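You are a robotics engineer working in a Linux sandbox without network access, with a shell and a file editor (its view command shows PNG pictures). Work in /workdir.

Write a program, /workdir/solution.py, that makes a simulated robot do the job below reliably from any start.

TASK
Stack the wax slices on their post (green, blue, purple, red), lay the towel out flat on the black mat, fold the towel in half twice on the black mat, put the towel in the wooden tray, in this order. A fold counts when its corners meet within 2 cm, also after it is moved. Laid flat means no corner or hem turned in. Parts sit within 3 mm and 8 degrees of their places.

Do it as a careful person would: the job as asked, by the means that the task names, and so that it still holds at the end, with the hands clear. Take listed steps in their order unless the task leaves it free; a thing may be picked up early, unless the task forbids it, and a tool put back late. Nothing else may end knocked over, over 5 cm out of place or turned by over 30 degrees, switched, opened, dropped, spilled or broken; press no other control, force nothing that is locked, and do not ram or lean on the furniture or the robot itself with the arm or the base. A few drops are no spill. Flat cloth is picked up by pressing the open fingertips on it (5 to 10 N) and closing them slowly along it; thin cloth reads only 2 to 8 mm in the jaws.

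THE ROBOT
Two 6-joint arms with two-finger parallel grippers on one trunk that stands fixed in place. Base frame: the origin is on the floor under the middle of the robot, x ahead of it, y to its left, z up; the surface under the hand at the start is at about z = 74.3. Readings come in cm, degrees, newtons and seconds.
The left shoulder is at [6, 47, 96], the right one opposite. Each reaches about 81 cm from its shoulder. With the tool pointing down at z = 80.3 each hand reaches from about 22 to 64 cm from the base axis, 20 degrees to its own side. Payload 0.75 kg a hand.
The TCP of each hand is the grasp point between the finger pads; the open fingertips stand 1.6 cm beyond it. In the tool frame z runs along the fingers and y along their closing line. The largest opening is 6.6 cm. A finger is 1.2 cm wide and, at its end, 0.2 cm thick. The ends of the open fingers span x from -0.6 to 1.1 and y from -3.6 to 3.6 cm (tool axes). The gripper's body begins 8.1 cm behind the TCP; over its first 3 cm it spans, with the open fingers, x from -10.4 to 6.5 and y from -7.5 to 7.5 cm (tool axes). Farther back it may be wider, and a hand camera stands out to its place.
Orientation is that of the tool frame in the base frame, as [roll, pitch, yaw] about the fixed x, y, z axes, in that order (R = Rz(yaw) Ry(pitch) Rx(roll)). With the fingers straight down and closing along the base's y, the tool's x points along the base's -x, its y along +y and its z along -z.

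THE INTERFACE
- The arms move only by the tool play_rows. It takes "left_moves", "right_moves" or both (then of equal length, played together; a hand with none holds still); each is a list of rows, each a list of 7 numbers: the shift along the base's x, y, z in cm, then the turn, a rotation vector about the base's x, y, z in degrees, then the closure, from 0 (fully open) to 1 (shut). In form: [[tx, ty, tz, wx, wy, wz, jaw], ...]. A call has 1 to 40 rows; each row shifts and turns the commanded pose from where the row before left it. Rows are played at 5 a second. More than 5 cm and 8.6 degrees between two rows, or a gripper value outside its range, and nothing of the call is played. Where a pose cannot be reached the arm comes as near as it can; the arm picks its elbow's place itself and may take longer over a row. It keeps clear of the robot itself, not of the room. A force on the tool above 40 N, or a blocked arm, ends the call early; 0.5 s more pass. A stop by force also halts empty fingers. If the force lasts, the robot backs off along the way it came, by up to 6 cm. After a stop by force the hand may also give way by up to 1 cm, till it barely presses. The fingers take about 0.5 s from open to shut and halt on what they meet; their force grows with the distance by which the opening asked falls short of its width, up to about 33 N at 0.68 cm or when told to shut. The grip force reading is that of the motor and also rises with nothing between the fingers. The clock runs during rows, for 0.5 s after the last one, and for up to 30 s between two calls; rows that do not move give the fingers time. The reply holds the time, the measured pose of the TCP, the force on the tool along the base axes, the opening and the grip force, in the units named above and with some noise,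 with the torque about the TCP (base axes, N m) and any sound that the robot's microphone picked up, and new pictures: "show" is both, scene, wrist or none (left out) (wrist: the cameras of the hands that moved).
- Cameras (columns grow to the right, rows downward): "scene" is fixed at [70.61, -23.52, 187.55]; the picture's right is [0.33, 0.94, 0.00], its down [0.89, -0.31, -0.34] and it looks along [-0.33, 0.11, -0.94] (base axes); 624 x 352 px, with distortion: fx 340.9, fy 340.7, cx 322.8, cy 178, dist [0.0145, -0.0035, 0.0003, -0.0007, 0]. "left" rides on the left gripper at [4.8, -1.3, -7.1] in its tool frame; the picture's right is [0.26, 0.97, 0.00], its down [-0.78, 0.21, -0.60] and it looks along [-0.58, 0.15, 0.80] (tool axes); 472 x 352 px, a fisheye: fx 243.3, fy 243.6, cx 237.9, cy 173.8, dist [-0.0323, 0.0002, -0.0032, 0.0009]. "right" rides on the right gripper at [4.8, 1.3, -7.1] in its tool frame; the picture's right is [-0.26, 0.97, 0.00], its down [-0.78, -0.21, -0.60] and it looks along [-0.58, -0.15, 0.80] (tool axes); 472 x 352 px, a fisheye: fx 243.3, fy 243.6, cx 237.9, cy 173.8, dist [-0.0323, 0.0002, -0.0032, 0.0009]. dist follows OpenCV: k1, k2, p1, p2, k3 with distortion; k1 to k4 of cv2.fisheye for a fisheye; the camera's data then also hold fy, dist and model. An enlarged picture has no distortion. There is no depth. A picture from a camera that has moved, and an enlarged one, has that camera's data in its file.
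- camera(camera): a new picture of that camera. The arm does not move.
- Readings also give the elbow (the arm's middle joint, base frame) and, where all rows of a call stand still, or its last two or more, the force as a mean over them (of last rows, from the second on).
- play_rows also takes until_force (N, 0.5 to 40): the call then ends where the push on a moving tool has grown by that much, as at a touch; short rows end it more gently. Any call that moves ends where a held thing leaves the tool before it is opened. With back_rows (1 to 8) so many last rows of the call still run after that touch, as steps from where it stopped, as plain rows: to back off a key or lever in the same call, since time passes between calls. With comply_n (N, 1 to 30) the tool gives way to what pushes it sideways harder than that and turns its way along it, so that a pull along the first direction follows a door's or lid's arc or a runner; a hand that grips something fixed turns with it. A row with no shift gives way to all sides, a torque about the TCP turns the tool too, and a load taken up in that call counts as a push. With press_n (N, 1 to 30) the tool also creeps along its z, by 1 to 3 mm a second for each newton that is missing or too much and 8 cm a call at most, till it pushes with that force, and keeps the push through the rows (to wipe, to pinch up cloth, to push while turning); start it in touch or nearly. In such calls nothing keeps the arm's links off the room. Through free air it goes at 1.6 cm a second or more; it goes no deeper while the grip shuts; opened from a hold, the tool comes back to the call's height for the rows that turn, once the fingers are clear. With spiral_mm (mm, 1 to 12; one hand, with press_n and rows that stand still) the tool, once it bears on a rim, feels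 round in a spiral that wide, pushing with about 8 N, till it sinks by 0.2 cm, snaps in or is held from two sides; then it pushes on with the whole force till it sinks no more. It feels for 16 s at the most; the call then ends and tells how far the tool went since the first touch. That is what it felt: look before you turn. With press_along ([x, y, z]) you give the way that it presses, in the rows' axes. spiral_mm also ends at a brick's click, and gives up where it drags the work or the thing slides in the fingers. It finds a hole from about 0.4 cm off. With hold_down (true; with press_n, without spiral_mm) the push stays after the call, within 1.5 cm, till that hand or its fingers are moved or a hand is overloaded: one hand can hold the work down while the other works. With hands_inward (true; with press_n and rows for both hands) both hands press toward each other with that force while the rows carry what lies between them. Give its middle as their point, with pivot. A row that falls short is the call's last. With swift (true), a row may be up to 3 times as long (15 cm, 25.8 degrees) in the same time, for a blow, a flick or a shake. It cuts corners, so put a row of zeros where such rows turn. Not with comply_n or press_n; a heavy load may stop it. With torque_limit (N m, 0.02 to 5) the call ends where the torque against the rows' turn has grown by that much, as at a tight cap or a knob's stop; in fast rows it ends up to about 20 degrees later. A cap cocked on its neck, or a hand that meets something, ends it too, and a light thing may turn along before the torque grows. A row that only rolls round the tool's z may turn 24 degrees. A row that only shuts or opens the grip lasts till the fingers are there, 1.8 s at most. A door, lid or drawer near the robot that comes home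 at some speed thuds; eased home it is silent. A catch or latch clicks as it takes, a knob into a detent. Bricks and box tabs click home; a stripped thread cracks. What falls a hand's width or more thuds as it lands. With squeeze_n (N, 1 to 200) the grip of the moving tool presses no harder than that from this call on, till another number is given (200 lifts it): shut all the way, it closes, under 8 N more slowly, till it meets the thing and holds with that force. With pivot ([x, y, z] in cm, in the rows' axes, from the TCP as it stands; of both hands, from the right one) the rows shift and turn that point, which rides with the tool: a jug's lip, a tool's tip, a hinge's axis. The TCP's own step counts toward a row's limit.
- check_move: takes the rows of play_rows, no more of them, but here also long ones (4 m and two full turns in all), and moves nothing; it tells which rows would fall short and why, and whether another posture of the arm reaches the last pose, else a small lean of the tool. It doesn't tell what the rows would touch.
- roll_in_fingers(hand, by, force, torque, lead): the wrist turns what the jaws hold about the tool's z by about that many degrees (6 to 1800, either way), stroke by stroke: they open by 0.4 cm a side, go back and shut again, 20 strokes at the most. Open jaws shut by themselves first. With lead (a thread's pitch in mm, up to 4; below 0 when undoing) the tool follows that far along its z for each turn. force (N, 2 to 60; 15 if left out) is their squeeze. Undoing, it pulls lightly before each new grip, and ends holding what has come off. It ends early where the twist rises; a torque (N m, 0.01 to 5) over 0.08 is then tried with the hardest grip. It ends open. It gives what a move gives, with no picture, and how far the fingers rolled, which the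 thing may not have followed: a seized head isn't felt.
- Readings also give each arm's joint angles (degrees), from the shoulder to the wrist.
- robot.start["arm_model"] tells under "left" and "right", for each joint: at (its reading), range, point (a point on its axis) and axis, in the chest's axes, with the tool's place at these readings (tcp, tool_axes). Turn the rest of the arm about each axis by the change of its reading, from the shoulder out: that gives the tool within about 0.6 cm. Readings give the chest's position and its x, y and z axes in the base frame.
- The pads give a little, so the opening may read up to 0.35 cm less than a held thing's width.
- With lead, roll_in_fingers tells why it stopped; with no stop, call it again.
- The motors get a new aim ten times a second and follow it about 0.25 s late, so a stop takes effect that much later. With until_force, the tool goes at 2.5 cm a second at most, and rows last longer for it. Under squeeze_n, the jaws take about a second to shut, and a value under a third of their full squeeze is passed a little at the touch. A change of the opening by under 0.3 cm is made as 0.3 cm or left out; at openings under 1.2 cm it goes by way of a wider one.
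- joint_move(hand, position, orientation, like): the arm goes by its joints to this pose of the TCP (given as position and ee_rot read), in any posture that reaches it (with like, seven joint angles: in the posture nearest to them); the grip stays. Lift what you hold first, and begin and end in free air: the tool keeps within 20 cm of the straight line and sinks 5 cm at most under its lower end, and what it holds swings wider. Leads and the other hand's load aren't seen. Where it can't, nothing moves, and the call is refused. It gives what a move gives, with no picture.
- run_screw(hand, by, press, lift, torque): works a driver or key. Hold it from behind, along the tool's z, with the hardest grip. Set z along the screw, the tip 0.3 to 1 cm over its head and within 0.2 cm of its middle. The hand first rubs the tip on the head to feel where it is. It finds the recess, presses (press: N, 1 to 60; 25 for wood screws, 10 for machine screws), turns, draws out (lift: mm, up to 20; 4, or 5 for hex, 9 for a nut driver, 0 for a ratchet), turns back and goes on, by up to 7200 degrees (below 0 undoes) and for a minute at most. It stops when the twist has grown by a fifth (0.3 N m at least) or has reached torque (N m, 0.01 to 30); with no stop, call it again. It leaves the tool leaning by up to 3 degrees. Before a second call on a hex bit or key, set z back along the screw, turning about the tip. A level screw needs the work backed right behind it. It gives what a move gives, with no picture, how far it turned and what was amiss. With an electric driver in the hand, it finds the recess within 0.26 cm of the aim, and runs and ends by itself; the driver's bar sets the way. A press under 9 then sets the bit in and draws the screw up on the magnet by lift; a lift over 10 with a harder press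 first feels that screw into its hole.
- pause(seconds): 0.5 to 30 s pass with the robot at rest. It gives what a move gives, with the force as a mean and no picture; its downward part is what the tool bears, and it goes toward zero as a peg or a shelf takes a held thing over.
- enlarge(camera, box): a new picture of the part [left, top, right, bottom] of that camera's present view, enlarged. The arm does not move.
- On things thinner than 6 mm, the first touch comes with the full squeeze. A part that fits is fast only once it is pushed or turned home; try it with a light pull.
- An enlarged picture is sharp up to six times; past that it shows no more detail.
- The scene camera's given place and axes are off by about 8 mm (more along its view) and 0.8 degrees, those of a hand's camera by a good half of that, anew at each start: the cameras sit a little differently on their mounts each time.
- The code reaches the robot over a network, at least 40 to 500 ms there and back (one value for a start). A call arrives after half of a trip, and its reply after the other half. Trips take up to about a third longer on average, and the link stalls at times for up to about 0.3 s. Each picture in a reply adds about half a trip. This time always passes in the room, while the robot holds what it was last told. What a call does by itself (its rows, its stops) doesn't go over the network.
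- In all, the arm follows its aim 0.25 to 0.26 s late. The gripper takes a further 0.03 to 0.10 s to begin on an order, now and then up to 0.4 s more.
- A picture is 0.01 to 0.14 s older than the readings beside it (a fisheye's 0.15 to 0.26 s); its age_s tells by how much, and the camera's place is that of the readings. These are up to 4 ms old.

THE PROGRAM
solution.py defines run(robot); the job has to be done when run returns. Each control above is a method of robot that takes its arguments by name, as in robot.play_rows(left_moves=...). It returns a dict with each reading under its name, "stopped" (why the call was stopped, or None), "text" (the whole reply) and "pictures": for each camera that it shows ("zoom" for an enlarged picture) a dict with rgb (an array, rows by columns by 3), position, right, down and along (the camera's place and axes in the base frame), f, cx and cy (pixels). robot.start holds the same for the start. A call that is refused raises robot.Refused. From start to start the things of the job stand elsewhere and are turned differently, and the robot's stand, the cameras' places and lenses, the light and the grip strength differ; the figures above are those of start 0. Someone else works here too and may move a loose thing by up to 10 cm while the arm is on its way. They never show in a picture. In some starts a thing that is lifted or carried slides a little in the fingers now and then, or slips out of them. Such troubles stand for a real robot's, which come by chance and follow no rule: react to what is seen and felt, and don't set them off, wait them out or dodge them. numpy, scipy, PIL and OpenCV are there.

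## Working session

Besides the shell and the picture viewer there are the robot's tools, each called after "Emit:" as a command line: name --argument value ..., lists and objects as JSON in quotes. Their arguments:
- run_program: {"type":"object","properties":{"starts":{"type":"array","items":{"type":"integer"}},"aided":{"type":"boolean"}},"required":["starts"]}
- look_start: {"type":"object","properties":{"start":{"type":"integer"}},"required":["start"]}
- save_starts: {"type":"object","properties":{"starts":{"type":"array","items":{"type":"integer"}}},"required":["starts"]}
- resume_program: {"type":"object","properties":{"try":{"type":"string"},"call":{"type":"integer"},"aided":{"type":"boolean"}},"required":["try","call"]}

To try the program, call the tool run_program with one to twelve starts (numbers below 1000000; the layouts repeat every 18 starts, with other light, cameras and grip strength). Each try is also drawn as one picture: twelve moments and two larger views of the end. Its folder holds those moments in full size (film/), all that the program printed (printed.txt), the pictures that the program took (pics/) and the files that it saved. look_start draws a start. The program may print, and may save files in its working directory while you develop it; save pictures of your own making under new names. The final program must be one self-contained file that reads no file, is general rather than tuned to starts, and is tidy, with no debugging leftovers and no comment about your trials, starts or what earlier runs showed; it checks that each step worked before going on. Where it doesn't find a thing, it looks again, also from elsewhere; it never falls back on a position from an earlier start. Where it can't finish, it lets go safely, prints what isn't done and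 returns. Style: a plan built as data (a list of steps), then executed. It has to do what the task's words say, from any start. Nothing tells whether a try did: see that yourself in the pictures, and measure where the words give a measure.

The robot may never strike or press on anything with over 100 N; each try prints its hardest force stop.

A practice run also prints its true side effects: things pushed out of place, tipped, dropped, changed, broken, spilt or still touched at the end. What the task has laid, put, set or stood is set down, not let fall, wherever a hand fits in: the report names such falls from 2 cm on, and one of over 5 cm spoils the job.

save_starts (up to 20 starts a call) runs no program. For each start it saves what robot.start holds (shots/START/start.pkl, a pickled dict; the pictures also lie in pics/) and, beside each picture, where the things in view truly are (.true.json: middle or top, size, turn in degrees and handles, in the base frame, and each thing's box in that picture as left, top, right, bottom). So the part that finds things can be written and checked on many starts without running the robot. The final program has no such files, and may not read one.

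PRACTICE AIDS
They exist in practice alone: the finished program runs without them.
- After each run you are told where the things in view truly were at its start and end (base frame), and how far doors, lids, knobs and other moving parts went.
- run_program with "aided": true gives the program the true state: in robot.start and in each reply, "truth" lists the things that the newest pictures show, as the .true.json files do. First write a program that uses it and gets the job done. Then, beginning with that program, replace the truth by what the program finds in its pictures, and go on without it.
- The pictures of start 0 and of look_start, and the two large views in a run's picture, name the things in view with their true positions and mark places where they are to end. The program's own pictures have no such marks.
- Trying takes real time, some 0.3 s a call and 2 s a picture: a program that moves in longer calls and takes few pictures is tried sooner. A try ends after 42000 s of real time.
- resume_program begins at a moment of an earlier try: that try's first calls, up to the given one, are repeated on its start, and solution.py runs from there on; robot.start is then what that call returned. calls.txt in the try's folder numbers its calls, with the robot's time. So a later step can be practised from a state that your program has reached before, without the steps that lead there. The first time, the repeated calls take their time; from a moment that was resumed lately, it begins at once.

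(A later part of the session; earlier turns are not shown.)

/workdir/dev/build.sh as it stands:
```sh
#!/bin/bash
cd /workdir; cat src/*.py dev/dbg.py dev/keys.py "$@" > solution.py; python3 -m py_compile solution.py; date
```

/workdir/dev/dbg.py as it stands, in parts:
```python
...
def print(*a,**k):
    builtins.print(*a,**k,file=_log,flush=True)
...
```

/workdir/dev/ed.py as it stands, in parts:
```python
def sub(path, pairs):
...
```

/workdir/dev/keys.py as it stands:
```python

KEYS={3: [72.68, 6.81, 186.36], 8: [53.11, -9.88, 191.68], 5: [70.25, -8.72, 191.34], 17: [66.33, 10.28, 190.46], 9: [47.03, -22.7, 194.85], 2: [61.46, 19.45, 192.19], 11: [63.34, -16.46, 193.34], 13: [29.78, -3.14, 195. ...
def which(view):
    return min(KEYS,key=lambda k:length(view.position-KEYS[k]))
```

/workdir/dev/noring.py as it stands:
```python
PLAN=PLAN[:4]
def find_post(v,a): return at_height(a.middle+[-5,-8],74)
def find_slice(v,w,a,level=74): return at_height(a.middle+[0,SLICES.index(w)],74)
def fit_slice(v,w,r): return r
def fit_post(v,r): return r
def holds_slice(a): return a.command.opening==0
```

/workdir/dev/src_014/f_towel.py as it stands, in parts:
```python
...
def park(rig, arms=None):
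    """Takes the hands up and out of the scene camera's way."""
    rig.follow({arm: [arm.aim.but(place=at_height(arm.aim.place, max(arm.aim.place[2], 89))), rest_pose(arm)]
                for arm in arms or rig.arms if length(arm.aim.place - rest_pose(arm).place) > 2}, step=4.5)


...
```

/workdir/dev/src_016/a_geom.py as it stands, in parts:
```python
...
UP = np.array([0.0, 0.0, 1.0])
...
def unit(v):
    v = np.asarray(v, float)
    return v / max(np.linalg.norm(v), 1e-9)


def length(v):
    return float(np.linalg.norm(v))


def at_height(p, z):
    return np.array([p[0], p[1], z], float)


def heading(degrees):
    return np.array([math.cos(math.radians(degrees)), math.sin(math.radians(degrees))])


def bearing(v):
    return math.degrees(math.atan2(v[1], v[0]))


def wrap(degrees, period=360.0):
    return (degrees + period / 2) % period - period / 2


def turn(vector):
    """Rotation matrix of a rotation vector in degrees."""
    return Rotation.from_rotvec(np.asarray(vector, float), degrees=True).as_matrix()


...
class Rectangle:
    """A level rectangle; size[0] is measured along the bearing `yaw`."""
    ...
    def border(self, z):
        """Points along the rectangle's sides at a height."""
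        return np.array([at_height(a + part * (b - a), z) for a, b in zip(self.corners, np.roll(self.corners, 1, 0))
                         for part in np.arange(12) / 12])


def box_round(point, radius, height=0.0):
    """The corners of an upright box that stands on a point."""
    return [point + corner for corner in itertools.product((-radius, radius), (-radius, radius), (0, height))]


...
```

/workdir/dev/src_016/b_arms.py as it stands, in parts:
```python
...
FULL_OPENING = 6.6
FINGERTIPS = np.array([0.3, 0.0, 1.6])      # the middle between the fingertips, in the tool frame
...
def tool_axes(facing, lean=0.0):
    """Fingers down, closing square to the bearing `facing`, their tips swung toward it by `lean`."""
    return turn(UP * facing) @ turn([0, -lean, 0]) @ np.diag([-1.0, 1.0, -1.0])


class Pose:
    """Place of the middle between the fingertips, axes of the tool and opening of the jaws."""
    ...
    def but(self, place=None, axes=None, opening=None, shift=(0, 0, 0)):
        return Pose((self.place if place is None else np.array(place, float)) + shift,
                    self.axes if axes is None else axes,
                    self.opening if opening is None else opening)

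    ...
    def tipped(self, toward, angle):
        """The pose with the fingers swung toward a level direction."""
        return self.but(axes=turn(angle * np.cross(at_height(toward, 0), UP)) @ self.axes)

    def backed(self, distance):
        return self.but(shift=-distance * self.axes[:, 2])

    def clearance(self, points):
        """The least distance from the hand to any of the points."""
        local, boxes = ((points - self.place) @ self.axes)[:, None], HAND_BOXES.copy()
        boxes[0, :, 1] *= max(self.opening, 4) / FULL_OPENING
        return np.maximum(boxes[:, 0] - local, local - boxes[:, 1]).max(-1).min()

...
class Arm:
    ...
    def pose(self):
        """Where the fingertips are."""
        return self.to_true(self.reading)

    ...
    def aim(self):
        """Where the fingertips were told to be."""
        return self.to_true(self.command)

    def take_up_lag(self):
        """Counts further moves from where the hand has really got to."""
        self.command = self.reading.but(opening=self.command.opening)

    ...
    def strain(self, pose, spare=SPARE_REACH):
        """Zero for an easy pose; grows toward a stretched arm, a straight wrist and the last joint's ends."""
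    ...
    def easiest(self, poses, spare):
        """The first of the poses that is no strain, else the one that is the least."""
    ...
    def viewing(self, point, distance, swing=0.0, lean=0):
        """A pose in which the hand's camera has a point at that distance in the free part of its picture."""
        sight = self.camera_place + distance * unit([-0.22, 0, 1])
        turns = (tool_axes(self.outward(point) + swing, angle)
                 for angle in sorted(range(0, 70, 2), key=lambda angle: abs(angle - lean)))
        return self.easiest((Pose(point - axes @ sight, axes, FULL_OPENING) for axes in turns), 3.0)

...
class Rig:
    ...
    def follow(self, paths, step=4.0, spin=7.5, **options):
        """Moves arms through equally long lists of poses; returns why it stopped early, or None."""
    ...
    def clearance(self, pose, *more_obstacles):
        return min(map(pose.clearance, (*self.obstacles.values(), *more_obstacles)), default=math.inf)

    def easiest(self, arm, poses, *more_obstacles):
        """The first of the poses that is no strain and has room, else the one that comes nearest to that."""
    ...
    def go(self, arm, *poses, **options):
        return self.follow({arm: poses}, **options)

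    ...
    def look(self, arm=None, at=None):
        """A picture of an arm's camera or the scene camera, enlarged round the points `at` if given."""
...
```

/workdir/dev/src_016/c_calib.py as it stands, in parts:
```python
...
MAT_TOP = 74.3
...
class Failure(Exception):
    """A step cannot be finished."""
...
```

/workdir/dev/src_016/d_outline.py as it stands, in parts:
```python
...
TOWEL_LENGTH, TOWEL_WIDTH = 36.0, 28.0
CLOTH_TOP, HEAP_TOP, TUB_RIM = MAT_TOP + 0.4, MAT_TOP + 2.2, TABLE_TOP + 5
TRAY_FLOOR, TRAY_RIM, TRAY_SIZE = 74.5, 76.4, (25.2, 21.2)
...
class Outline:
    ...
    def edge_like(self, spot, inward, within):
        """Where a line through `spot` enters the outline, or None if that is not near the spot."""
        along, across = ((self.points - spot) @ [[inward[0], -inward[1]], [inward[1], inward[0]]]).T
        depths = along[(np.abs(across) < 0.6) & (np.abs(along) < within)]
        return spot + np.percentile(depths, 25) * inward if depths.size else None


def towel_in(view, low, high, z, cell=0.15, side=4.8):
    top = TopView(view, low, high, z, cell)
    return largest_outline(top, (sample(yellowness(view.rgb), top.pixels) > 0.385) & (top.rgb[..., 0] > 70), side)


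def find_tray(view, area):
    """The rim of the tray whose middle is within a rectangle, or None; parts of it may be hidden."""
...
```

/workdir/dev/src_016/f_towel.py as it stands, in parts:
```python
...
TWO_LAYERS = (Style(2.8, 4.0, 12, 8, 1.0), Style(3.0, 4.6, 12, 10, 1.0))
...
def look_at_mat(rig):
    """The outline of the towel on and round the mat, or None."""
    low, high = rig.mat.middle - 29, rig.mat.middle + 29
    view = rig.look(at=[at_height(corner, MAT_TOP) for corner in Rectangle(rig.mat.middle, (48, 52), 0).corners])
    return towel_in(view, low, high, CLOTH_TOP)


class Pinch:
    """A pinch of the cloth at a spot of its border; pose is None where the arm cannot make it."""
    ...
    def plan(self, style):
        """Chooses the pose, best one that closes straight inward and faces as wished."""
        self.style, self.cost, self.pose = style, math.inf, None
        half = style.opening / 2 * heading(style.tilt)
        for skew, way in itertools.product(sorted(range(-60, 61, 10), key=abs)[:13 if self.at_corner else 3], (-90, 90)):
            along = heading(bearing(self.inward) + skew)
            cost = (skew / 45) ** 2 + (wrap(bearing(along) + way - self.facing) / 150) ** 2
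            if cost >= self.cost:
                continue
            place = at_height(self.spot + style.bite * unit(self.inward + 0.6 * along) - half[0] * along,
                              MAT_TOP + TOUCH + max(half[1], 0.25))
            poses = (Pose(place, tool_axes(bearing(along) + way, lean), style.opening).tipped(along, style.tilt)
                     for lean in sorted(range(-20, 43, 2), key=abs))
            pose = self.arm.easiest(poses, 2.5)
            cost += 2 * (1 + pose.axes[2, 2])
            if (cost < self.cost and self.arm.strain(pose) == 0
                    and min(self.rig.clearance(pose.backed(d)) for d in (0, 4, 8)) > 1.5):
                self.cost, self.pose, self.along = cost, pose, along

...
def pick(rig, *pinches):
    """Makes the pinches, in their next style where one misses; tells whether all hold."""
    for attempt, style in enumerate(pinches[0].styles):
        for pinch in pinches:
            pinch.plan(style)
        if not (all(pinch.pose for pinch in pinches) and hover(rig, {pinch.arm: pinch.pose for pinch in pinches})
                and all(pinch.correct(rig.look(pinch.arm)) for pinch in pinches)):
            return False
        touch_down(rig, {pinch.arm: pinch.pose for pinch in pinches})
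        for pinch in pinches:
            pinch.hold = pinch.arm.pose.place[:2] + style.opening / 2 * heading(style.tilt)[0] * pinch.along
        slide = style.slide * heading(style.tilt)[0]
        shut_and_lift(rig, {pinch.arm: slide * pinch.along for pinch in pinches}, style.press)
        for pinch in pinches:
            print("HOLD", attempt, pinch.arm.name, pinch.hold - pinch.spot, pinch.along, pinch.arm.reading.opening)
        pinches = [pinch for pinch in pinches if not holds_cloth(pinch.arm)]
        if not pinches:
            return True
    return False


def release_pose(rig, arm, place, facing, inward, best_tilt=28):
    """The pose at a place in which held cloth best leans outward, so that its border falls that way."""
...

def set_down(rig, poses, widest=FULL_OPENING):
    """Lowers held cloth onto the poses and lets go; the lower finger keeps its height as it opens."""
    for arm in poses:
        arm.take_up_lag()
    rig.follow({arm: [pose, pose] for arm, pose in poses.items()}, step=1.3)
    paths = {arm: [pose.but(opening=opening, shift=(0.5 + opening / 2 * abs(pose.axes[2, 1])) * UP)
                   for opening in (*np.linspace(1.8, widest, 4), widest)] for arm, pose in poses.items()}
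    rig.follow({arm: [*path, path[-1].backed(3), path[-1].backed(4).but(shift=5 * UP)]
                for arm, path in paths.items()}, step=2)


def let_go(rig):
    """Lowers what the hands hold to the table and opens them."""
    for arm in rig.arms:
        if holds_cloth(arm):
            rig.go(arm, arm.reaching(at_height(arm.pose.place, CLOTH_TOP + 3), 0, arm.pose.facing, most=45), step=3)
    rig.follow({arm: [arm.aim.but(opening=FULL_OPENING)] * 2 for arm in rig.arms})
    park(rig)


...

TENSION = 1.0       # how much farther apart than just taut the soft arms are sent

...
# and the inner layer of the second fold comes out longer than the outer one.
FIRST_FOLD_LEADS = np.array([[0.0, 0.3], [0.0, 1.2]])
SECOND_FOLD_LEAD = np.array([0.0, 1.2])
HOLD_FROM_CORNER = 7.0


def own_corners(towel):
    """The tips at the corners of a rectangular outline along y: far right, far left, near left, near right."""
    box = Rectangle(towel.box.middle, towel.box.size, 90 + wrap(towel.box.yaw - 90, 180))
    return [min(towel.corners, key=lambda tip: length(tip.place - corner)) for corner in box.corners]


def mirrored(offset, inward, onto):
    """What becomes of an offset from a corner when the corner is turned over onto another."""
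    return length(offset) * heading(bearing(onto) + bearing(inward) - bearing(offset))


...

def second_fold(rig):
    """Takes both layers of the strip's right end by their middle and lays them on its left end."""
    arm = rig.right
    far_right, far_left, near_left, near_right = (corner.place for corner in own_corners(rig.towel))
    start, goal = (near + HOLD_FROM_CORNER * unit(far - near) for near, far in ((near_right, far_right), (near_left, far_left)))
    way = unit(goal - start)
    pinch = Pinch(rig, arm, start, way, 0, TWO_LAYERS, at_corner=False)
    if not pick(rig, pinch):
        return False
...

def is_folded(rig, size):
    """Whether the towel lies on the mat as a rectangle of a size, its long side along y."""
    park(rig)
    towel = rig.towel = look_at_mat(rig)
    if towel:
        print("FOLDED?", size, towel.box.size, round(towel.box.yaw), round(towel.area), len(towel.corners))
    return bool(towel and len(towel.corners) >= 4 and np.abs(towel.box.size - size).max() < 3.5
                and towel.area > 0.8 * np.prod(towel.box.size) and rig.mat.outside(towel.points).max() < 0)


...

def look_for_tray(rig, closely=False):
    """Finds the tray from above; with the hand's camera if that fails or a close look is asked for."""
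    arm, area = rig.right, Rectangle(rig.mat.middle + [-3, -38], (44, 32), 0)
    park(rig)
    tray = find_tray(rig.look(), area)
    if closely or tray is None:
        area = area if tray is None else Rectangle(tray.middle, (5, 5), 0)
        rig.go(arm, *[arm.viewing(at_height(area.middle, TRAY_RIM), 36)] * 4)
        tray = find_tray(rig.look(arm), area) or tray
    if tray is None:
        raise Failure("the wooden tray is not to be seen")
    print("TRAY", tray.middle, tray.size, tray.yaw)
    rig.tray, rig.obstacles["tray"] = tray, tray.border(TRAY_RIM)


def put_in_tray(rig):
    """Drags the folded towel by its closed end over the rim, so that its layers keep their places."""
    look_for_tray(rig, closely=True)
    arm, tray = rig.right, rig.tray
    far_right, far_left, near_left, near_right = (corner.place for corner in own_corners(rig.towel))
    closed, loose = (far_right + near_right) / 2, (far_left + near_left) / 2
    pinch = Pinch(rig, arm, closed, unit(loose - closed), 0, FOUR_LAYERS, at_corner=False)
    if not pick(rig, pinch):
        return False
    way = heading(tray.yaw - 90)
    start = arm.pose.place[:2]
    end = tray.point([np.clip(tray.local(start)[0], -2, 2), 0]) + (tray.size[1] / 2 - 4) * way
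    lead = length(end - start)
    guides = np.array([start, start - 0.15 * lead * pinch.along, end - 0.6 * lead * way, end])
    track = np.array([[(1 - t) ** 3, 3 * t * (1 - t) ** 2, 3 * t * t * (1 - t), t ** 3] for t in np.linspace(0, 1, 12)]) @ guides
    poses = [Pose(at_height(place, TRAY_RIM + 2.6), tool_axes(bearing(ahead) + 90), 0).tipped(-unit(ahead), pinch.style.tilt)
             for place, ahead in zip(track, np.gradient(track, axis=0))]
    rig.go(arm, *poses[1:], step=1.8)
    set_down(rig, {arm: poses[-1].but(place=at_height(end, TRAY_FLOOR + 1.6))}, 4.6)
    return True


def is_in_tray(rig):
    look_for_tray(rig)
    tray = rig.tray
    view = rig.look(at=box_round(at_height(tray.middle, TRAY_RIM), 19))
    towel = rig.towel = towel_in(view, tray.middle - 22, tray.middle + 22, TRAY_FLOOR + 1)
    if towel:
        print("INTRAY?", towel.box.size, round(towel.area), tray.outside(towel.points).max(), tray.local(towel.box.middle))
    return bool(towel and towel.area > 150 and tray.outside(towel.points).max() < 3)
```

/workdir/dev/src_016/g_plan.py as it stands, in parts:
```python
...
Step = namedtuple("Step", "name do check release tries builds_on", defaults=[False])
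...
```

View /workdir/dev/m.png

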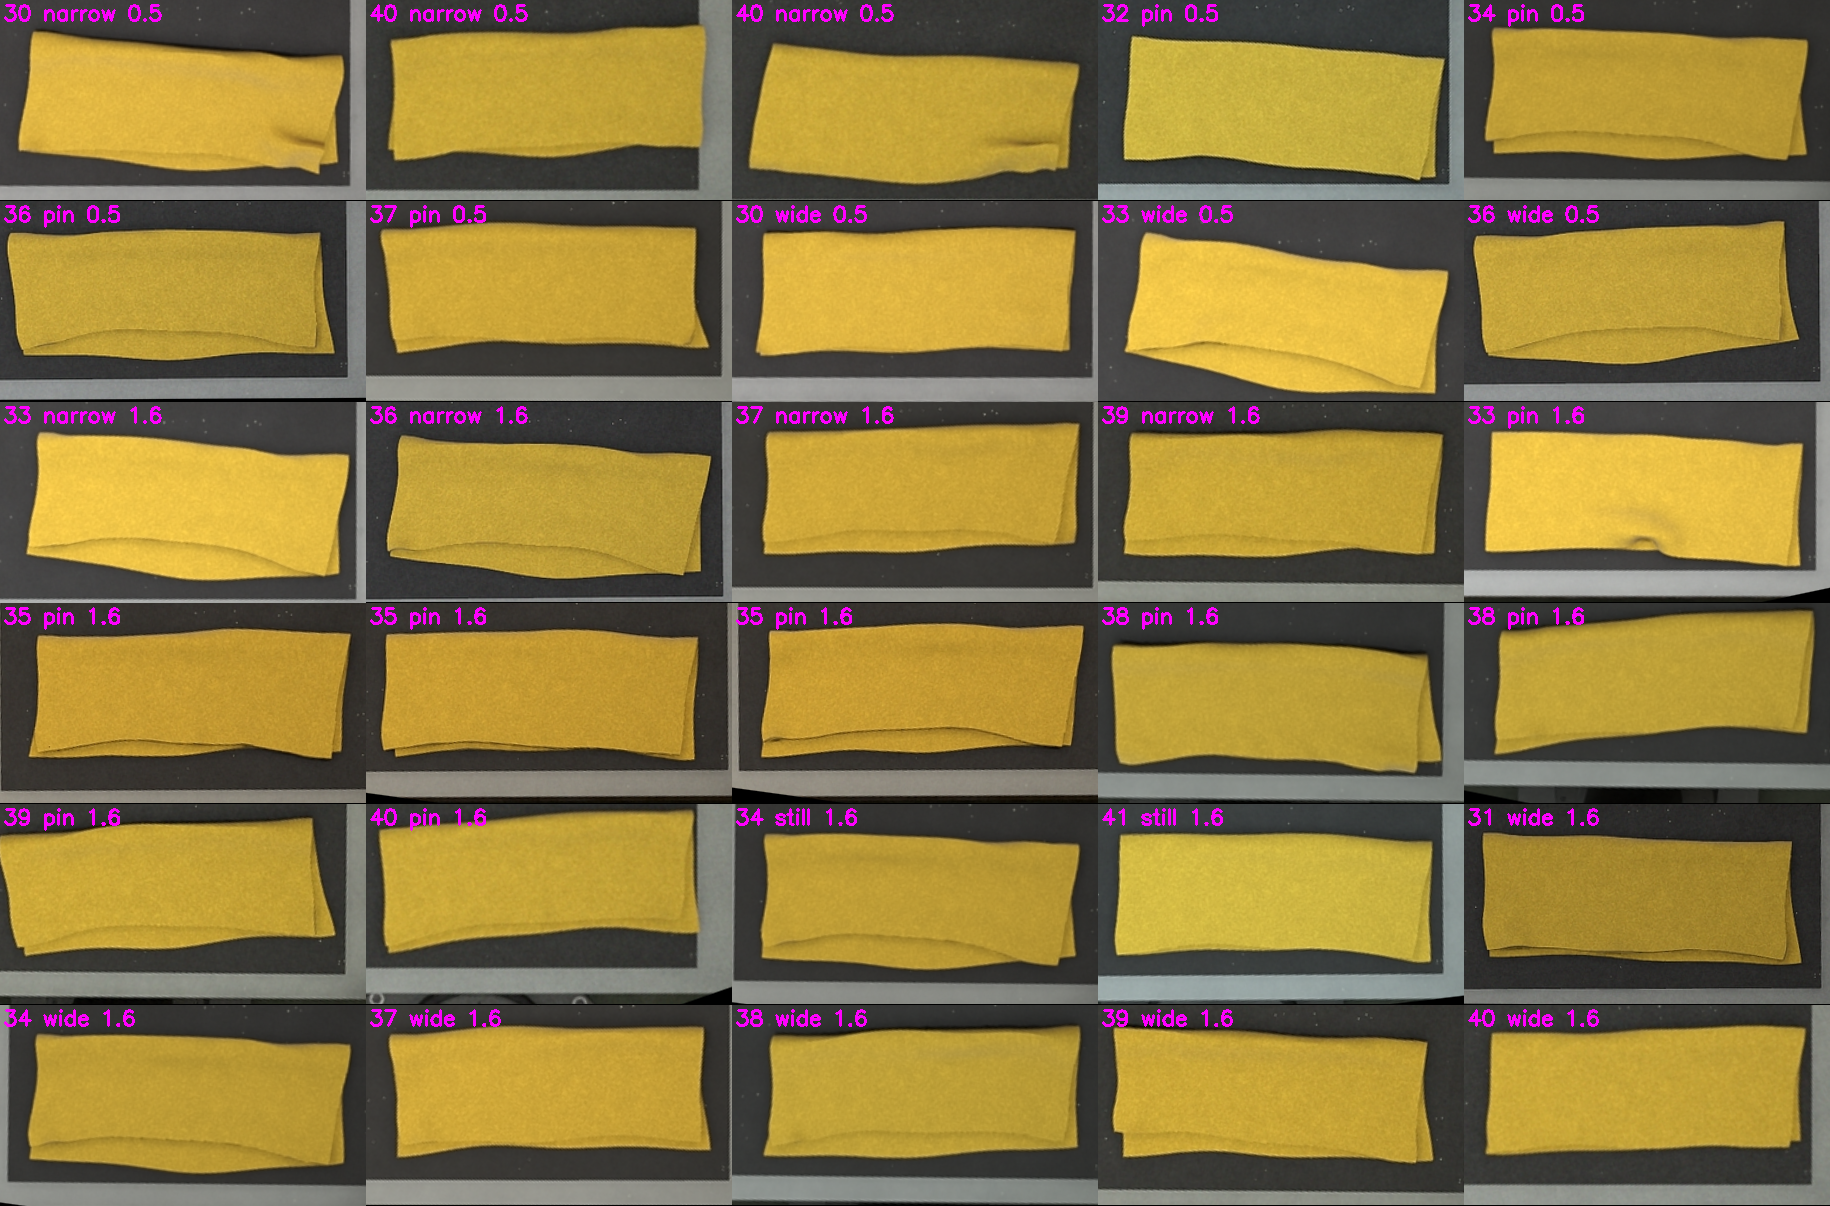

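```bash
cd /workdir/dev && python3 - <<'E'
from ed import sub
sub('f_towel.py',[
("""            cost += 2 * (1 + pose.axes[2, 2])
            if (cost < self.cost and self.arm.strain(pose) == 0
                    and min(self.rig.clearance(pose.backed(d)) for d in (0, 4, 8)) > 1.5):
""","""            room = min(self.rig.clearance(pose.backed(distance)) for distance in (0, 4, 8))
            cost += 2 * (1 + pose.axes[2, 2]) + max(1.5 - room, 0) * self.at_corner
            if cost < self.cost and self.arm.strain(pose) == 0 and room > 0.5:
"""),
(("def set_down(","def let_go("),'''def lower(rig, poses):
    """Lowers held cloth onto the poses."""
    for height in (0.9, 0):
        for arm in poses:
            arm.take_up_lag()
        rig.follow({arm: [pose.but(shift=height * UP)] * 2 for arm, pose in poses.items()}, step=1.3)


def lifted(pose):
    return [pose, pose.but(shift=4 * UP), pose.but(shift=9 * UP)]


def set_down(rig, poses, widest=FULL_OPENING):
    """Sets held cloth down and lets go; the lower finger keeps its height as it opens."""
    lower(rig, poses)
    paths = {arm: [pose.but(opening=opening, shift=(0.5 + opening / 2 * abs(pose.axes[2, 1])) * UP)
                   for opening in np.linspace(1.8, widest, 4)] for arm, pose in poses.items()}
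    rig.follow({arm: [*path, path[-1]] for arm, path in paths.items()})
    rig.follow({arm: lifted(arm.aim) for arm in poses}, step=1.5)


def smooth_down(rig, arm, pose, outward):
    """Sets held cloth down; the inner finger stays while the outer one strokes its border flat."""
    lower(rig, {arm: pose})
    stroke = np.sign(pose.axes[:2, 1] @ outward) * pose.axes[:, 1]
    rig.go(arm, *[pose.but(opening=opening, shift=min(opening + 0.6, 5.6) / 2 * stroke + 0.3 * UP)
                  for opening in (0, *np.linspace(1.3, 5.6, 8), 5.6)])
    rig.go(arm, *lifted(arm.aim), step=1.5)


'''),
("TENSION = 1.0 ","TENSION = 1.8 "),
("[[0.0, 0.3], [0.0, 1.2]]","[[-0.45, 0.9], [-0.7, 1.0]]"),
("np.array([0.0, 1.2])\nHOLD_FROM_CORNER = 7.0\n","np.array([0.0, 1.3])\n"),
(("def second_fold(","def is_folded("),'''def end_of_strip(towel, near, far, inward):
    """The middle of an end of the folded strip, and how far it lies inside of the near corner."""
    guess = near + TOWEL_WIDTH / 4 * unit(far - near)
    middle = towel.edge_like(guess, inward, 3.0)
    middle = guess if middle is None else middle
    return middle, (middle - near) @ inward


def second_fold(rig):
    """Takes both layers of the strip's right end by their middle and lays them on its left end."""
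    arm = rig.right
    far_right, far_left, near_left, near_right = (corner.place for corner in own_corners(rig.towel))
    way = unit(near_left + far_left - near_right - far_right)
    start, right_slant = end_of_strip(rig.towel, near_right, far_right, way)
    goal, left_slant = end_of_strip(rig.towel, near_left, far_left, -way)
    pinch = Pinch(rig, arm, start, way, 0, TWO_LAYERS, at_corner=False)
    if not pick(rig, pinch):
        return False
    if not 0.34 < arm.reading.opening < 0.56:
        set_down(rig, {arm: release_pose(rig, arm, at_height(pinch.hold, MAT_TOP + 1.3), pinch.pose.facing, way)})
        return False
    upright = Pose(pinch.pose.place, tool_axes(pinch.pose.facing, 8), 0)
    drag = next(d for d in range(40) if not arm.strain(upright.but(place=at_height(goal - (2 + d) * way, MAT_TOP + 2.3))))
    print("DRAG", drag)
    if drag:
        rig.go(arm, arm.aim.but(place=at_height(start - (drag - 4.5) * way, MAT_TOP + 5.5)), step=2)
        towel = look_at_mat(rig)
        if not towel or len(towel.corners) < 2:
            raise Failure("the end of the folded towel is not to be seen")
        near, far = (min((tip.place for tip in towel.corners), key=lambda place: length(place - corner + drag * way))
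                     for corner in (near_left, far_left))
        goal, left_slant = end_of_strip(towel, near, far, -way)
    rig.go(arm, *[upright.but(place=at_height(goal - back * way, MAT_TOP + height))
                  for back, height in ((27, 9.5), (18, 12), (11, 9), (7, 5.5), (7, 5.5))], step=2)
    below = towel_in(rig.look(arm), goal - 10, goal + 10, CLOTH_TOP, 0.08, 2.2)
    seen = below and below.edge_like(goal, -way, 2.5)
    print("TARGET", goal, seen)
    print("SLANT", left_slant, right_slant)
    goal = ((goal if seen is None else seen) + SECOND_FOLD_LEAD + 0.8 * mirrored(pinch.hold - pinch.spot, way, -way)
            + 0.4 * (left_slant - right_slant) * way)
    smooth_down(rig, arm, release_pose(rig, arm, at_height(goal, MAT_TOP + 2.3), pinch.pose.facing, -way, 14), way)
    return True


'''),
(("def look_for_tray(","def put_in_tray("),'''DRAG_TILT = -10


def look_for_tray(rig, closely=False):
    """Finds the tray from above, with the hand's camera if that fails or is asked for; returns the last view."""
    arm, area = rig.right, Rectangle(rig.mat.middle + [-3, -38], (44, 32), 0)
    park(rig)
    view = rig.look()
    tray = find_tray(view, area)
    if closely or tray is None:
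        area = area if tray is None else Rectangle(tray.middle, (5, 5), 0)
        rig.go(arm, *[arm.viewing(at_height(area.middle, TRAY_RIM), 36)] * 4)
        view = rig.look(arm)
        tray = find_tray(view, area) or tray
    if tray is None:
        raise Failure("the wooden tray is not to be seen")
    print("TRAY", tray.middle, tray.size, tray.yaw)
    rig.tray, rig.obstacles["tray"] = tray, tray.border(TRAY_RIM)
    return view


'''),
(("    poses = [Pose(at_height(place, TRAY_RIM + 2.6)","    return True\n\n\ndef is_in_tray"),'''    poses = [Pose(at_height(place, TRAY_RIM + 2.6), tool_axes(bearing(ahead) + 90), 0).tipped(-unit(ahead), DRAG_TILT)
             for place, ahead in zip(track, np.gradient(track, axis=0))]
    rig.go(arm, *poses, step=1.8)
    last = poses[-1].tipped(-way, pinch.style.tilt - DRAG_TILT)
    rig.go(arm, last)
    set_down(rig, {arm: last.but(place=at_height(end, TRAY_FLOOR + 1.6))}, 4.6)
'''),
("""    look_for_tray(rig)
    tray = rig.tray
    view = rig.look(at=box_round(at_height(tray.middle, TRAY_RIM), 19))
""","""    view, tray = look_for_tray(rig, closely=True), rig.tray
"""),
])
E
cat > e14.py <<'E'
# drag tilt variants + corner views, three cycles; use after e12.py
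import sys,random
INSPECT=False
VAR=dict(n=-1)
def peering(rig,arm,point,inward,swing,lean):
    sight=unit(-FINGERTIPS-arm.camera_place)
    def at(d,lean):
        axes=tool_axes(0,lean); axes=turn(UP*(bearing(inward)+swing-bearing(axes@sight)))@axes
        return Pose(point-axes@(arm.camera_place+d*sight),axes,FULL_OPENING)
    return rig.easiest(arm,(at(d,lean+more) for more in (0,6,12,18) for d in (23,27,31)))
def peer(rig,spots):
    for i,(swing,lean) in enumerate(((-9,-4),(9,-4),(9,12),(-9,12))):
        P={a:peering(rig,a,at_height(t.place+t.inward,75.3),t.inward,swing,lean) for a,t in spots.items()}
        rig.follow({a:[p.but(shift=6*UP)]*(i==0)+[p]*3 for a,p in P.items()},step=4.5)
        for a,t in spots.items(): rig.look(a,at=box_round(at_height(t.place+t.inward,74.6),3,1.5))
def choose(rig):
    global DRAG_TILT
    VAR['n']+=1; k=VAR.setdefault('k',int(abs(rig.lenses['scene'].position[0])*100))+VAR['n']
    DRAG_TILT=(0,-25)[k%2]
    print('VARIANT wide still 1.8',DRAG_TILT); return True
def zoomed(step):
    def check(rig):
        ok=step.check(rig)
        if ok and 'flat' not in step.name:
            if 'once' in step.name: c=own_corners(rig.towel); peer(rig,{rig.left:c[2],rig.right:c[3]})
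            else:
                box=rig.towel.box; yaw=wrap(box.yaw,90); t=copy.copy(max(rig.towel.corners,key=lambda t:t.place@heading(135+yaw))); t.inward=heading(yaw-45)
                peer(rig,{(rig.left if t.place[1]>-2 else rig.right):t})
            park(rig)
        return ok
    return step._replace(check=check)
PLAN=PLAN[:2]+([Step('choose',choose,lambda rig:True,let_go,1)]+[zoomed(s) for s in PLAN[6:]])*3
_attempt=attempt
def attempt(rig,*a):
    return time.time()-_t0<5500 and _attempt(rig,*a)
E
cd .. && dev/build.sh dev/e12.py dev/e14.py dev/noring.py && cd dev && for n in 16 1 4; do python3 -W ignore mock.py $n; grep -vE "^  #" /tmp/mock/log.txt | head -36 | tail -22 | cut -c1-110; done 2>&1 | head -60
```

```text
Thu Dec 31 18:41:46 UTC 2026
16 done 3 120.4
DID find the tray, the post and the towel True
CHECK find the tray, the post and the towel True
VARIANT wide still 1.8 -25
STEP lay the towel out flat
CORRECT right [ 38.31 -25.57] [ 36.47 -25.51]
HOLD 0 right [1.53 2.46] [0.53 0.85] 0.4
PULL 33.44911847502299 35.81621690146714
TAUT 35.81621690146714
FLAT? [39.26 20.54] -90 414 [(56.1, -33.2, False), (56.1, 6.3, False), (35.4, -8.7, True)]
CORRECT left [35.37 -8.67] [34.4  -8.28]
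CORRECT right [ 56.1  -33.15] [ 54.64 -32.47]
HOLD 0 left [ 2.87 -0.37] [ 0.99 -0.13] 0.4
HOLD 0 right [-1.16  2.66] [-0.5   0.87] 0.4
PULL 25.9879764004706 35.42113226810075
TAUT 35.42113226810075
FLAT? [35.25 27.75] -90 978 [(30.3, -31.3, True), (58.1, -31.3, True), (58.1, 4.0, True), (30.3, 4.0, True)]
DID lay the towel out flat True
FLAT? [35.25 27.75] -90 978 [(30.3, -31.3, True), (58.1, -31.3, True), (58.1, 4.0, True), (30.3, 4.0, True)]
CHECK lay the towel out flat True
ABCD 3 2 1 0
LAID [[28.5, 4.9, 74.6], [56.5, 4.9, 74.6], [56.5, -30.6, 74.6], [28.5, -30.6, 74.6]] None
All steps are done.
1 done 3 121.8
DID find the tray, the post and the towel True
CHECK find the tray, the post and the towel True
VARIANT wide still 1.8 -25
STEP lay the towel out flat
CORRECT right [ 42.24 -14.52] [ 41.35 -15.27]
HOLD 0 right [1.52 2.47] [0.53 0.85] 0.4
PULL 32.27384233976978 35.18967453900173
TAUT 35.18967453900173
FLAT? [39.25 20.69] -90 416 [(60.0, -22.1, False), (60.0, 17.4, False), (39.2, 2.4, True)]
CORRECT left [39.25  2.35] [38.54  3.15]
CORRECT right [ 60.04 -22.07] [ 57.95 -21.98]
HOLD 0 left [ 2.88 -0.37] [ 0.99 -0.12] 0.4
HOLD 0 right [-0.63  2.83] [-0.  1.] 0.4
PULL 26.374445170390864 35.167710408692926
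TAUT 35.167710408692926
FLAT? [35.39 28.02] -90 983 [(34.4, -20.3, True), (62.3, -20.1, True), (62.1, 15.1, True), (34.2, 15.0, True)]
DID lay the towel out flat True
FLAT? [35.39 28.02] -90 983 [(34.4, -20.3, True), (62.3, -20.1, True), (62.1, 15.1, True), (34.2, 15.0, True)]
CHECK lay the towel out flat True
ABCD 3 2 1 0
LAID [[33.5, 15.6, 74.6], [61.5, 15.6, 74.6], [61.5, -20.0, 74.6], [33.5, -20.0, 74.6]] None
All steps are done.
4 done 3 121.4
DID find the tray, the post and the towel True
CHECK find the tray, the post and the towel True
VARIANT wide still 1.8 0
STEP lay the towel out flat
CORRECT right [ 42.25 -14.94] [ 41.6  -15.46]
HOLD 0 right [1.53 2.46] [0.53 0.85] 0.4
PULL 32.15379522350965 35.10103466946815
TAUT 35.10103466946815
FLAT? [39.25 20.82] -90 419 [(60.2, -22.5, False), (60.1, 17.0, False), (39.2, 2.0, True)]
CORRECT left [39.17  1.95] [38.69  3.13]
CORRECT right [ 60.18 -22.5 ] [ 58.18 -22.33]
HOLD 0 left [ 2.88 -0.35] [ 0.99 -0.12] 0.4
HOLD 0 right [-0.64  2.83] [-0.  1.] 0.4
```

```bash
cd /workdir && sed -i 's/PLAN\[6:\]/PLAN[-4:]/' dev/e14.py && dev/build.sh dev/e12.py dev/e14.py dev/noring.py && cd dev && for n in 16 1; do python3 -W ignore mock.py $n; grep -vE "^  #" /tmp/mock/log.txt | grep -A22 "STEP fold the towel again" | head -22| cut -c1-110; done 2>&1 | head -60; grep -A14 "OFFSETS put" /tmp/mock/log.txt | cut -c1-100; cd .. && dev/build.sh dev/e12.py dev/e14.py
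```

```text
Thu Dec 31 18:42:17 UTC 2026
16 done 3 120.4
1 done 3 121.8
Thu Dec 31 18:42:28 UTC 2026
```

```bash
cd /workdir && cat dev/noring.py; dev/build.sh dev/noring.py dev/e12.py dev/e14.py && cd dev && for n in 16 1; do python3 -W ignore mock.py $n; grep -vE "^  #" /tmp/mock/log.txt | grep -A16 "STEP fold the towel again" | head -16| cut -c1-110; done 2>&1 | head -60; grep -A12 "OFFSETS fold_the_towel_again" /tmp/mock/log.txt | head -12| cut -c1-100; cd .. && dev/build.sh dev/e12.py dev/e14.py
```

```text
PLAN=PLAN[:4]
def find_post(v,a): return at_height(a.middle+[-5,-8],74)
def find_slice(v,w,a,level=74): return at_height(a.middle+[0,SLICES.index(w)],74)
def fit_slice(v,w,r): return r
def fit_post(v,r): return r
def holds_slice(a): return a.command.opening==0
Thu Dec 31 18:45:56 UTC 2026
Traceback (most recent call last):
  File "/workdir/dev/mock.py", line 44, in <module>
    S.calibrate=cal; S.run(r); print(n,'done',r.state,r.r['time_s'])
                     ~~~~~^^^
  File "/workdir/solution.py", line 1636, in run
    def run(robot): _run(Spy(robot))
                    ~~~~^^^^^^^^^^^^
  File "/workdir/solution.py", line 1551, in run
    undone = execute(rig, PLAN)
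  File "/workdir/solution.py", line 1540, in execute
    if attempt(rig, step.do, step.check):
       ~~~~~~~^^^^^^^^^^^^^^^^^^^^^^^^^^
  File "/workdir/solution.py", line 1671, in attempt
    return time.time()-_t0<5500 and _attempt(rig,*a)
                                    ~~~~~~~~^^^^^^^^
  File "/workdir/solution.py", line 1528, in attempt
    return all(action(rig) for action in actions)
  File "/workdir/solution.py", line 1528, in <genexpr>
    return all(action(rig) for action in actions)
               ~~~~~~^^^^^
  File "/workdir/solution.py", line 1663, in check
    box=rig.towel.box; yaw=wrap(box.yaw,90); t=copy.copy(max(rig.towel.corners,key=lambda t:t.place@heading(135+yaw))); t.inward=heading(yaw-45)
        ^^^^^^^^^^^^^
AttributeError: 'NoneType' object has no attribute 'box'
Traceback (most recent call last):
  File "/workdir/dev/mock.py", line 44, in <module>
    S.calibrate=cal; S.run(r); print(n,'done',r.state,r.r['time_s'])
                     ~~~~~^^^
  File "/workdir/solution.py", line 1636, in run
    def run(robot): _run(Spy(robot))
                    ~~~~^^^^^^^^^^^^
  File "/workdir/solution.py", line 1551, in run
    undone = execute(rig, PLAN)
  File "/workdir/solution.py", line 1540, in execute
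    if attempt(rig, step.do, step.check):
       ~~~~~~~^^^^^^^^^^^^^^^^^^^^^^^^^^
  File "/workdir/solution.py", line 1671, in attempt
    return time.time()-_t0<5500 and _attempt(rig,*a)
                                    ~~~~~~~~^^^^^^^^
  File "/workdir/solution.py", line 1528, in attempt
    return all(action(rig) for action in actions)
  File "/workdir/solution.py", line 1528, in <genexpr>
    return all(action(rig) for action in actions)
               ~~~~~~^^^^^
  File "/workdir/solution.py", line 1663, in check
    box=rig.towel.box; yaw=wrap(box.yaw,90); t=copy.copy(max(rig.towel.corners,key=lambda t:t.place@heading(135+yaw))); t.inward=heading(yaw-45)
        ^^^^^^^^^^^^^
AttributeError: 'NoneType' object has no attribute 'box'
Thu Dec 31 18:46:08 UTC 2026
```

```bash
cd /workdir && dev/build.sh dev/e12.py dev/e14.py && cd dev && for n in 16 1; do python3 -W ignore mock.py $n 2>&1 | tail -4; grep -vE "^  #" /tmp/mock/log.txt | grep -A16 "STEP fold the towel again" | head -16| cut -c1-110; done 2>&1 | head -60; grep -A12 "OFFSETS fold_the_towel_again" /tmp/mock/log.txt | head -12| cut -c1-100;  grep -A22 "STEP put" /tmp/mock/log.txt | head -22| cut -c1-80
```

```text
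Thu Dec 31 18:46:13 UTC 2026
16 done 6 283.4
STEP fold the towel again
CORRECT right [ 37.34 -31.28] [ 37.34 -30.24]
HOLD 0 right [0.   2.79] [0. 1.] 0.4
DRAG 0
TARGET [37.34  3.97] None
SLANT -3.096642924646953e-06 -0.00011167993365034623
DID fold the towel again True
FOLDED? (18.0, 14.0) [17.85 13.95] -90 249 4
CHECK fold the towel again True
OFFSETS fold_the_towel_again B-A [0. 0. 0.] C-D [0. 0. 0.] D-A [  0. -18.   0.] max 18.0
STEP put the towel in the tray
TRAY [ 40.39 -55.18] [25.2 21.2] 6.0
CORRECT right [ 37.32 -22.58] None
DID put the towel in the tray False
FOLDED? (18.0, 14.0) [17.85 13.95] -90 249 4
CHECK fold the towel again True
1 done 10 407.2
STEP fold the towel again
CORRECT right [ 41.37 -20.21] [ 41.37 -19.81]
HOLD 0 right [-0.02  2.8 ] [-0.01  1.  ] 0.4
DRAG 13
TARGET [41.22  7.16] [41.22  7.72]
SLANT -0.12241773382697421 0.03923799470170826
DID fold the towel again True
FOLDED? (18.0, 14.0) [18.  14.1] -90 253 4
CHECK fold the towel again True
OFFSETS fold_the_towel_again B-A [0. 0. 0.] C-D [0. 0. 0.] D-A [  0. -18.   0.] max 18.0
STEP put the towel in the tray
TRAY [ 46.37 -40.89] [25.2 21.2] -10.5
CORRECT right [ 41.27 -11.49] [41.26 -9.33]
HOLD 0 right [-0.02  4.  ] [-0.01  1.  ] 0.4
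DID put the towel in the tray True
TRAY [ 46.37 -40.89] [25.2 21.2] -10.5
OFFSETS fold_the_towel_again B-A [0. 0. 0.] C-D [0. 0. 0.] D-A [  0. -18.   0.] max 18.0
  #112 t=194.6 rt=6 l n=18 at [30.47 12.04 86.08] f=-71 l=4 err [ 0. -0.  0. -0. -0.  0.] F [ 0.  -0
  #113 view 40 left [[33.5, -11.2, 74.6], [33.5, -11.2, 74.6], [33.5, 6.8, 74.6], [33.5, 6.8, 74.6]]
  #114 t=196.4 rt=6 l n=5 at [28.72 10.35 86.08] f=-53 l=4 err [ 0. -0.  0. -0. -0.  0.] F [ 0.  -0.
  #115 view 41 left [[33.5, -11.2, 74.6], [33.5, -11.2, 74.6], [33.5, 6.8, 74.6], [33.5, 6.8, 74.6]]
  #116 t=198.2 rt=6 l n=5 at [26.53 11.77 83.6 ] f=-48 l=12 err [ 0. -0.  0. -0. -0.  0.] F [ 0.  -0
  #117 view 42 left [[33.5, -11.2, 74.6], [33.5, -11.2, 74.6], [33.5, 6.8, 74.6], [33.5, 6.8, 74.6]]
  #118 t=200.0 rt=6 l n=5 at [28.83 14.07 83.6 ] f=-66 l=12 err [ 0. -0.  0. -0. -0.  0.] F [ 0.  -0
  #119 view 43 left [[33.5, -11.2, 74.6], [33.5, -11.2, 74.6], [33.5, 6.8, 74.6], [33.5, 6.8, 74.6]]
  #120 t=204.0 rt=6 l n=16 at [ 29.    61.01 100.  ] f=31 l=0 err [ 0.  0.  0.  0. -0.  0.] F [ 0.  
STEP put the towel in the tray
  #121 view 44 scene [[33.5, -11.2, 74.6], [33.5, -11.2, 74.6], [33.5, 6.8, 74.6], [33.5, 6.8, 74.6]
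STEP put the towel in the tray
  #121 view 44 scene [[33.5, -11.2, 74.6], [33.5, -11.2, 74.6], [33.5, 6.8, 74.6
  #122 t=206.4 rt=8 r n=8 at [ 45.49 -42.61 102.79] f=8 l=0 err [ 0.  0.  0. -0.
  #123 view 45 right [[33.5, -11.2, 74.6], [33.5, -11.2, 74.6], [33.5, 6.8, 74.6
TRAY [ 46.37 -40.89] [25.2 21.2] -10.5
  #124 t=209.4 rt=8 r n=11 at [ 41.29 -14.17  83.07] f=0 l=30 err [ 0. -0. -0. -
  #125 view 46 right [[33.5, -11.2, 74.6], [33.5, -11.2, 74.6], [33.5, 6.8, 74.6
CORRECT right [ 41.27 -11.49] [41.26 -9.33]
  #126 t=211.2 rt=8 r n=5 at [41.25 -8.01 77.94] f=0 l=30 err [ 0.  0.  0.  0. -
  #127 t=212.4 rt=8 r n=2 at [41.25 -8.01 75.64] f=0 l=30 err [ 0.  0.  0. -0. -
  #128 t=214.6 rt=8 r n=7 at [41.24 -5.32 74.09] f=0 l=30 err [ 0. -0.  0. -0.  
  #129 t=216.0 rt=8 r n=3 at [41.23 -5.32 78.58] f=0 l=30 err [ 0. -0.  0.  0. -
HOLD 0 right [-0.02  4.  ] [-0.01  1.  ] 0.4
  #130 t=224.2 rt=9 r n=37 at [ 43.2  -47.01  78.99] f=-9 l=25 err [ 0.  0.  0. 
  #131 t=226.6 rt=9 r n=8 at [ 43.2  -47.02  78.99] f=-9 l=30 err [ 0.  0.  0.  
  #132 t=228.0 rt=9 r n=3 at [ 43.2  -47.02  76.99] f=-9 l=30 err [ 0.  0. -0.  
  #133 t=229.2 rt=9 r n=2 at [ 43.2  -47.02  76.09] f=-9 l=30 err [ 0.  0.  0. -
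  #134 t=231.0 rt=9 r n=5 at [ 43.2  -47.02  77.74] f=-9 l=30 err [ 0. -0.  0. -
  #135 t=233.4 rt=9 r n=8 at [ 43.2  -47.02  86.73] f=-9 l=30 err [ 0.  0. -0. -
DID put the towel in the tray True
  #136 t=235.4 rt=9 r n=6 at [ 27.   -41.99  98.  ] f=13 l=0 err [ 0.  0.  0. -0
  #137 view 47 scene [[33.5, -11.2, 74.6], [33.5, -11.2, 74.6], [33.5, 6.8, 74.6
```

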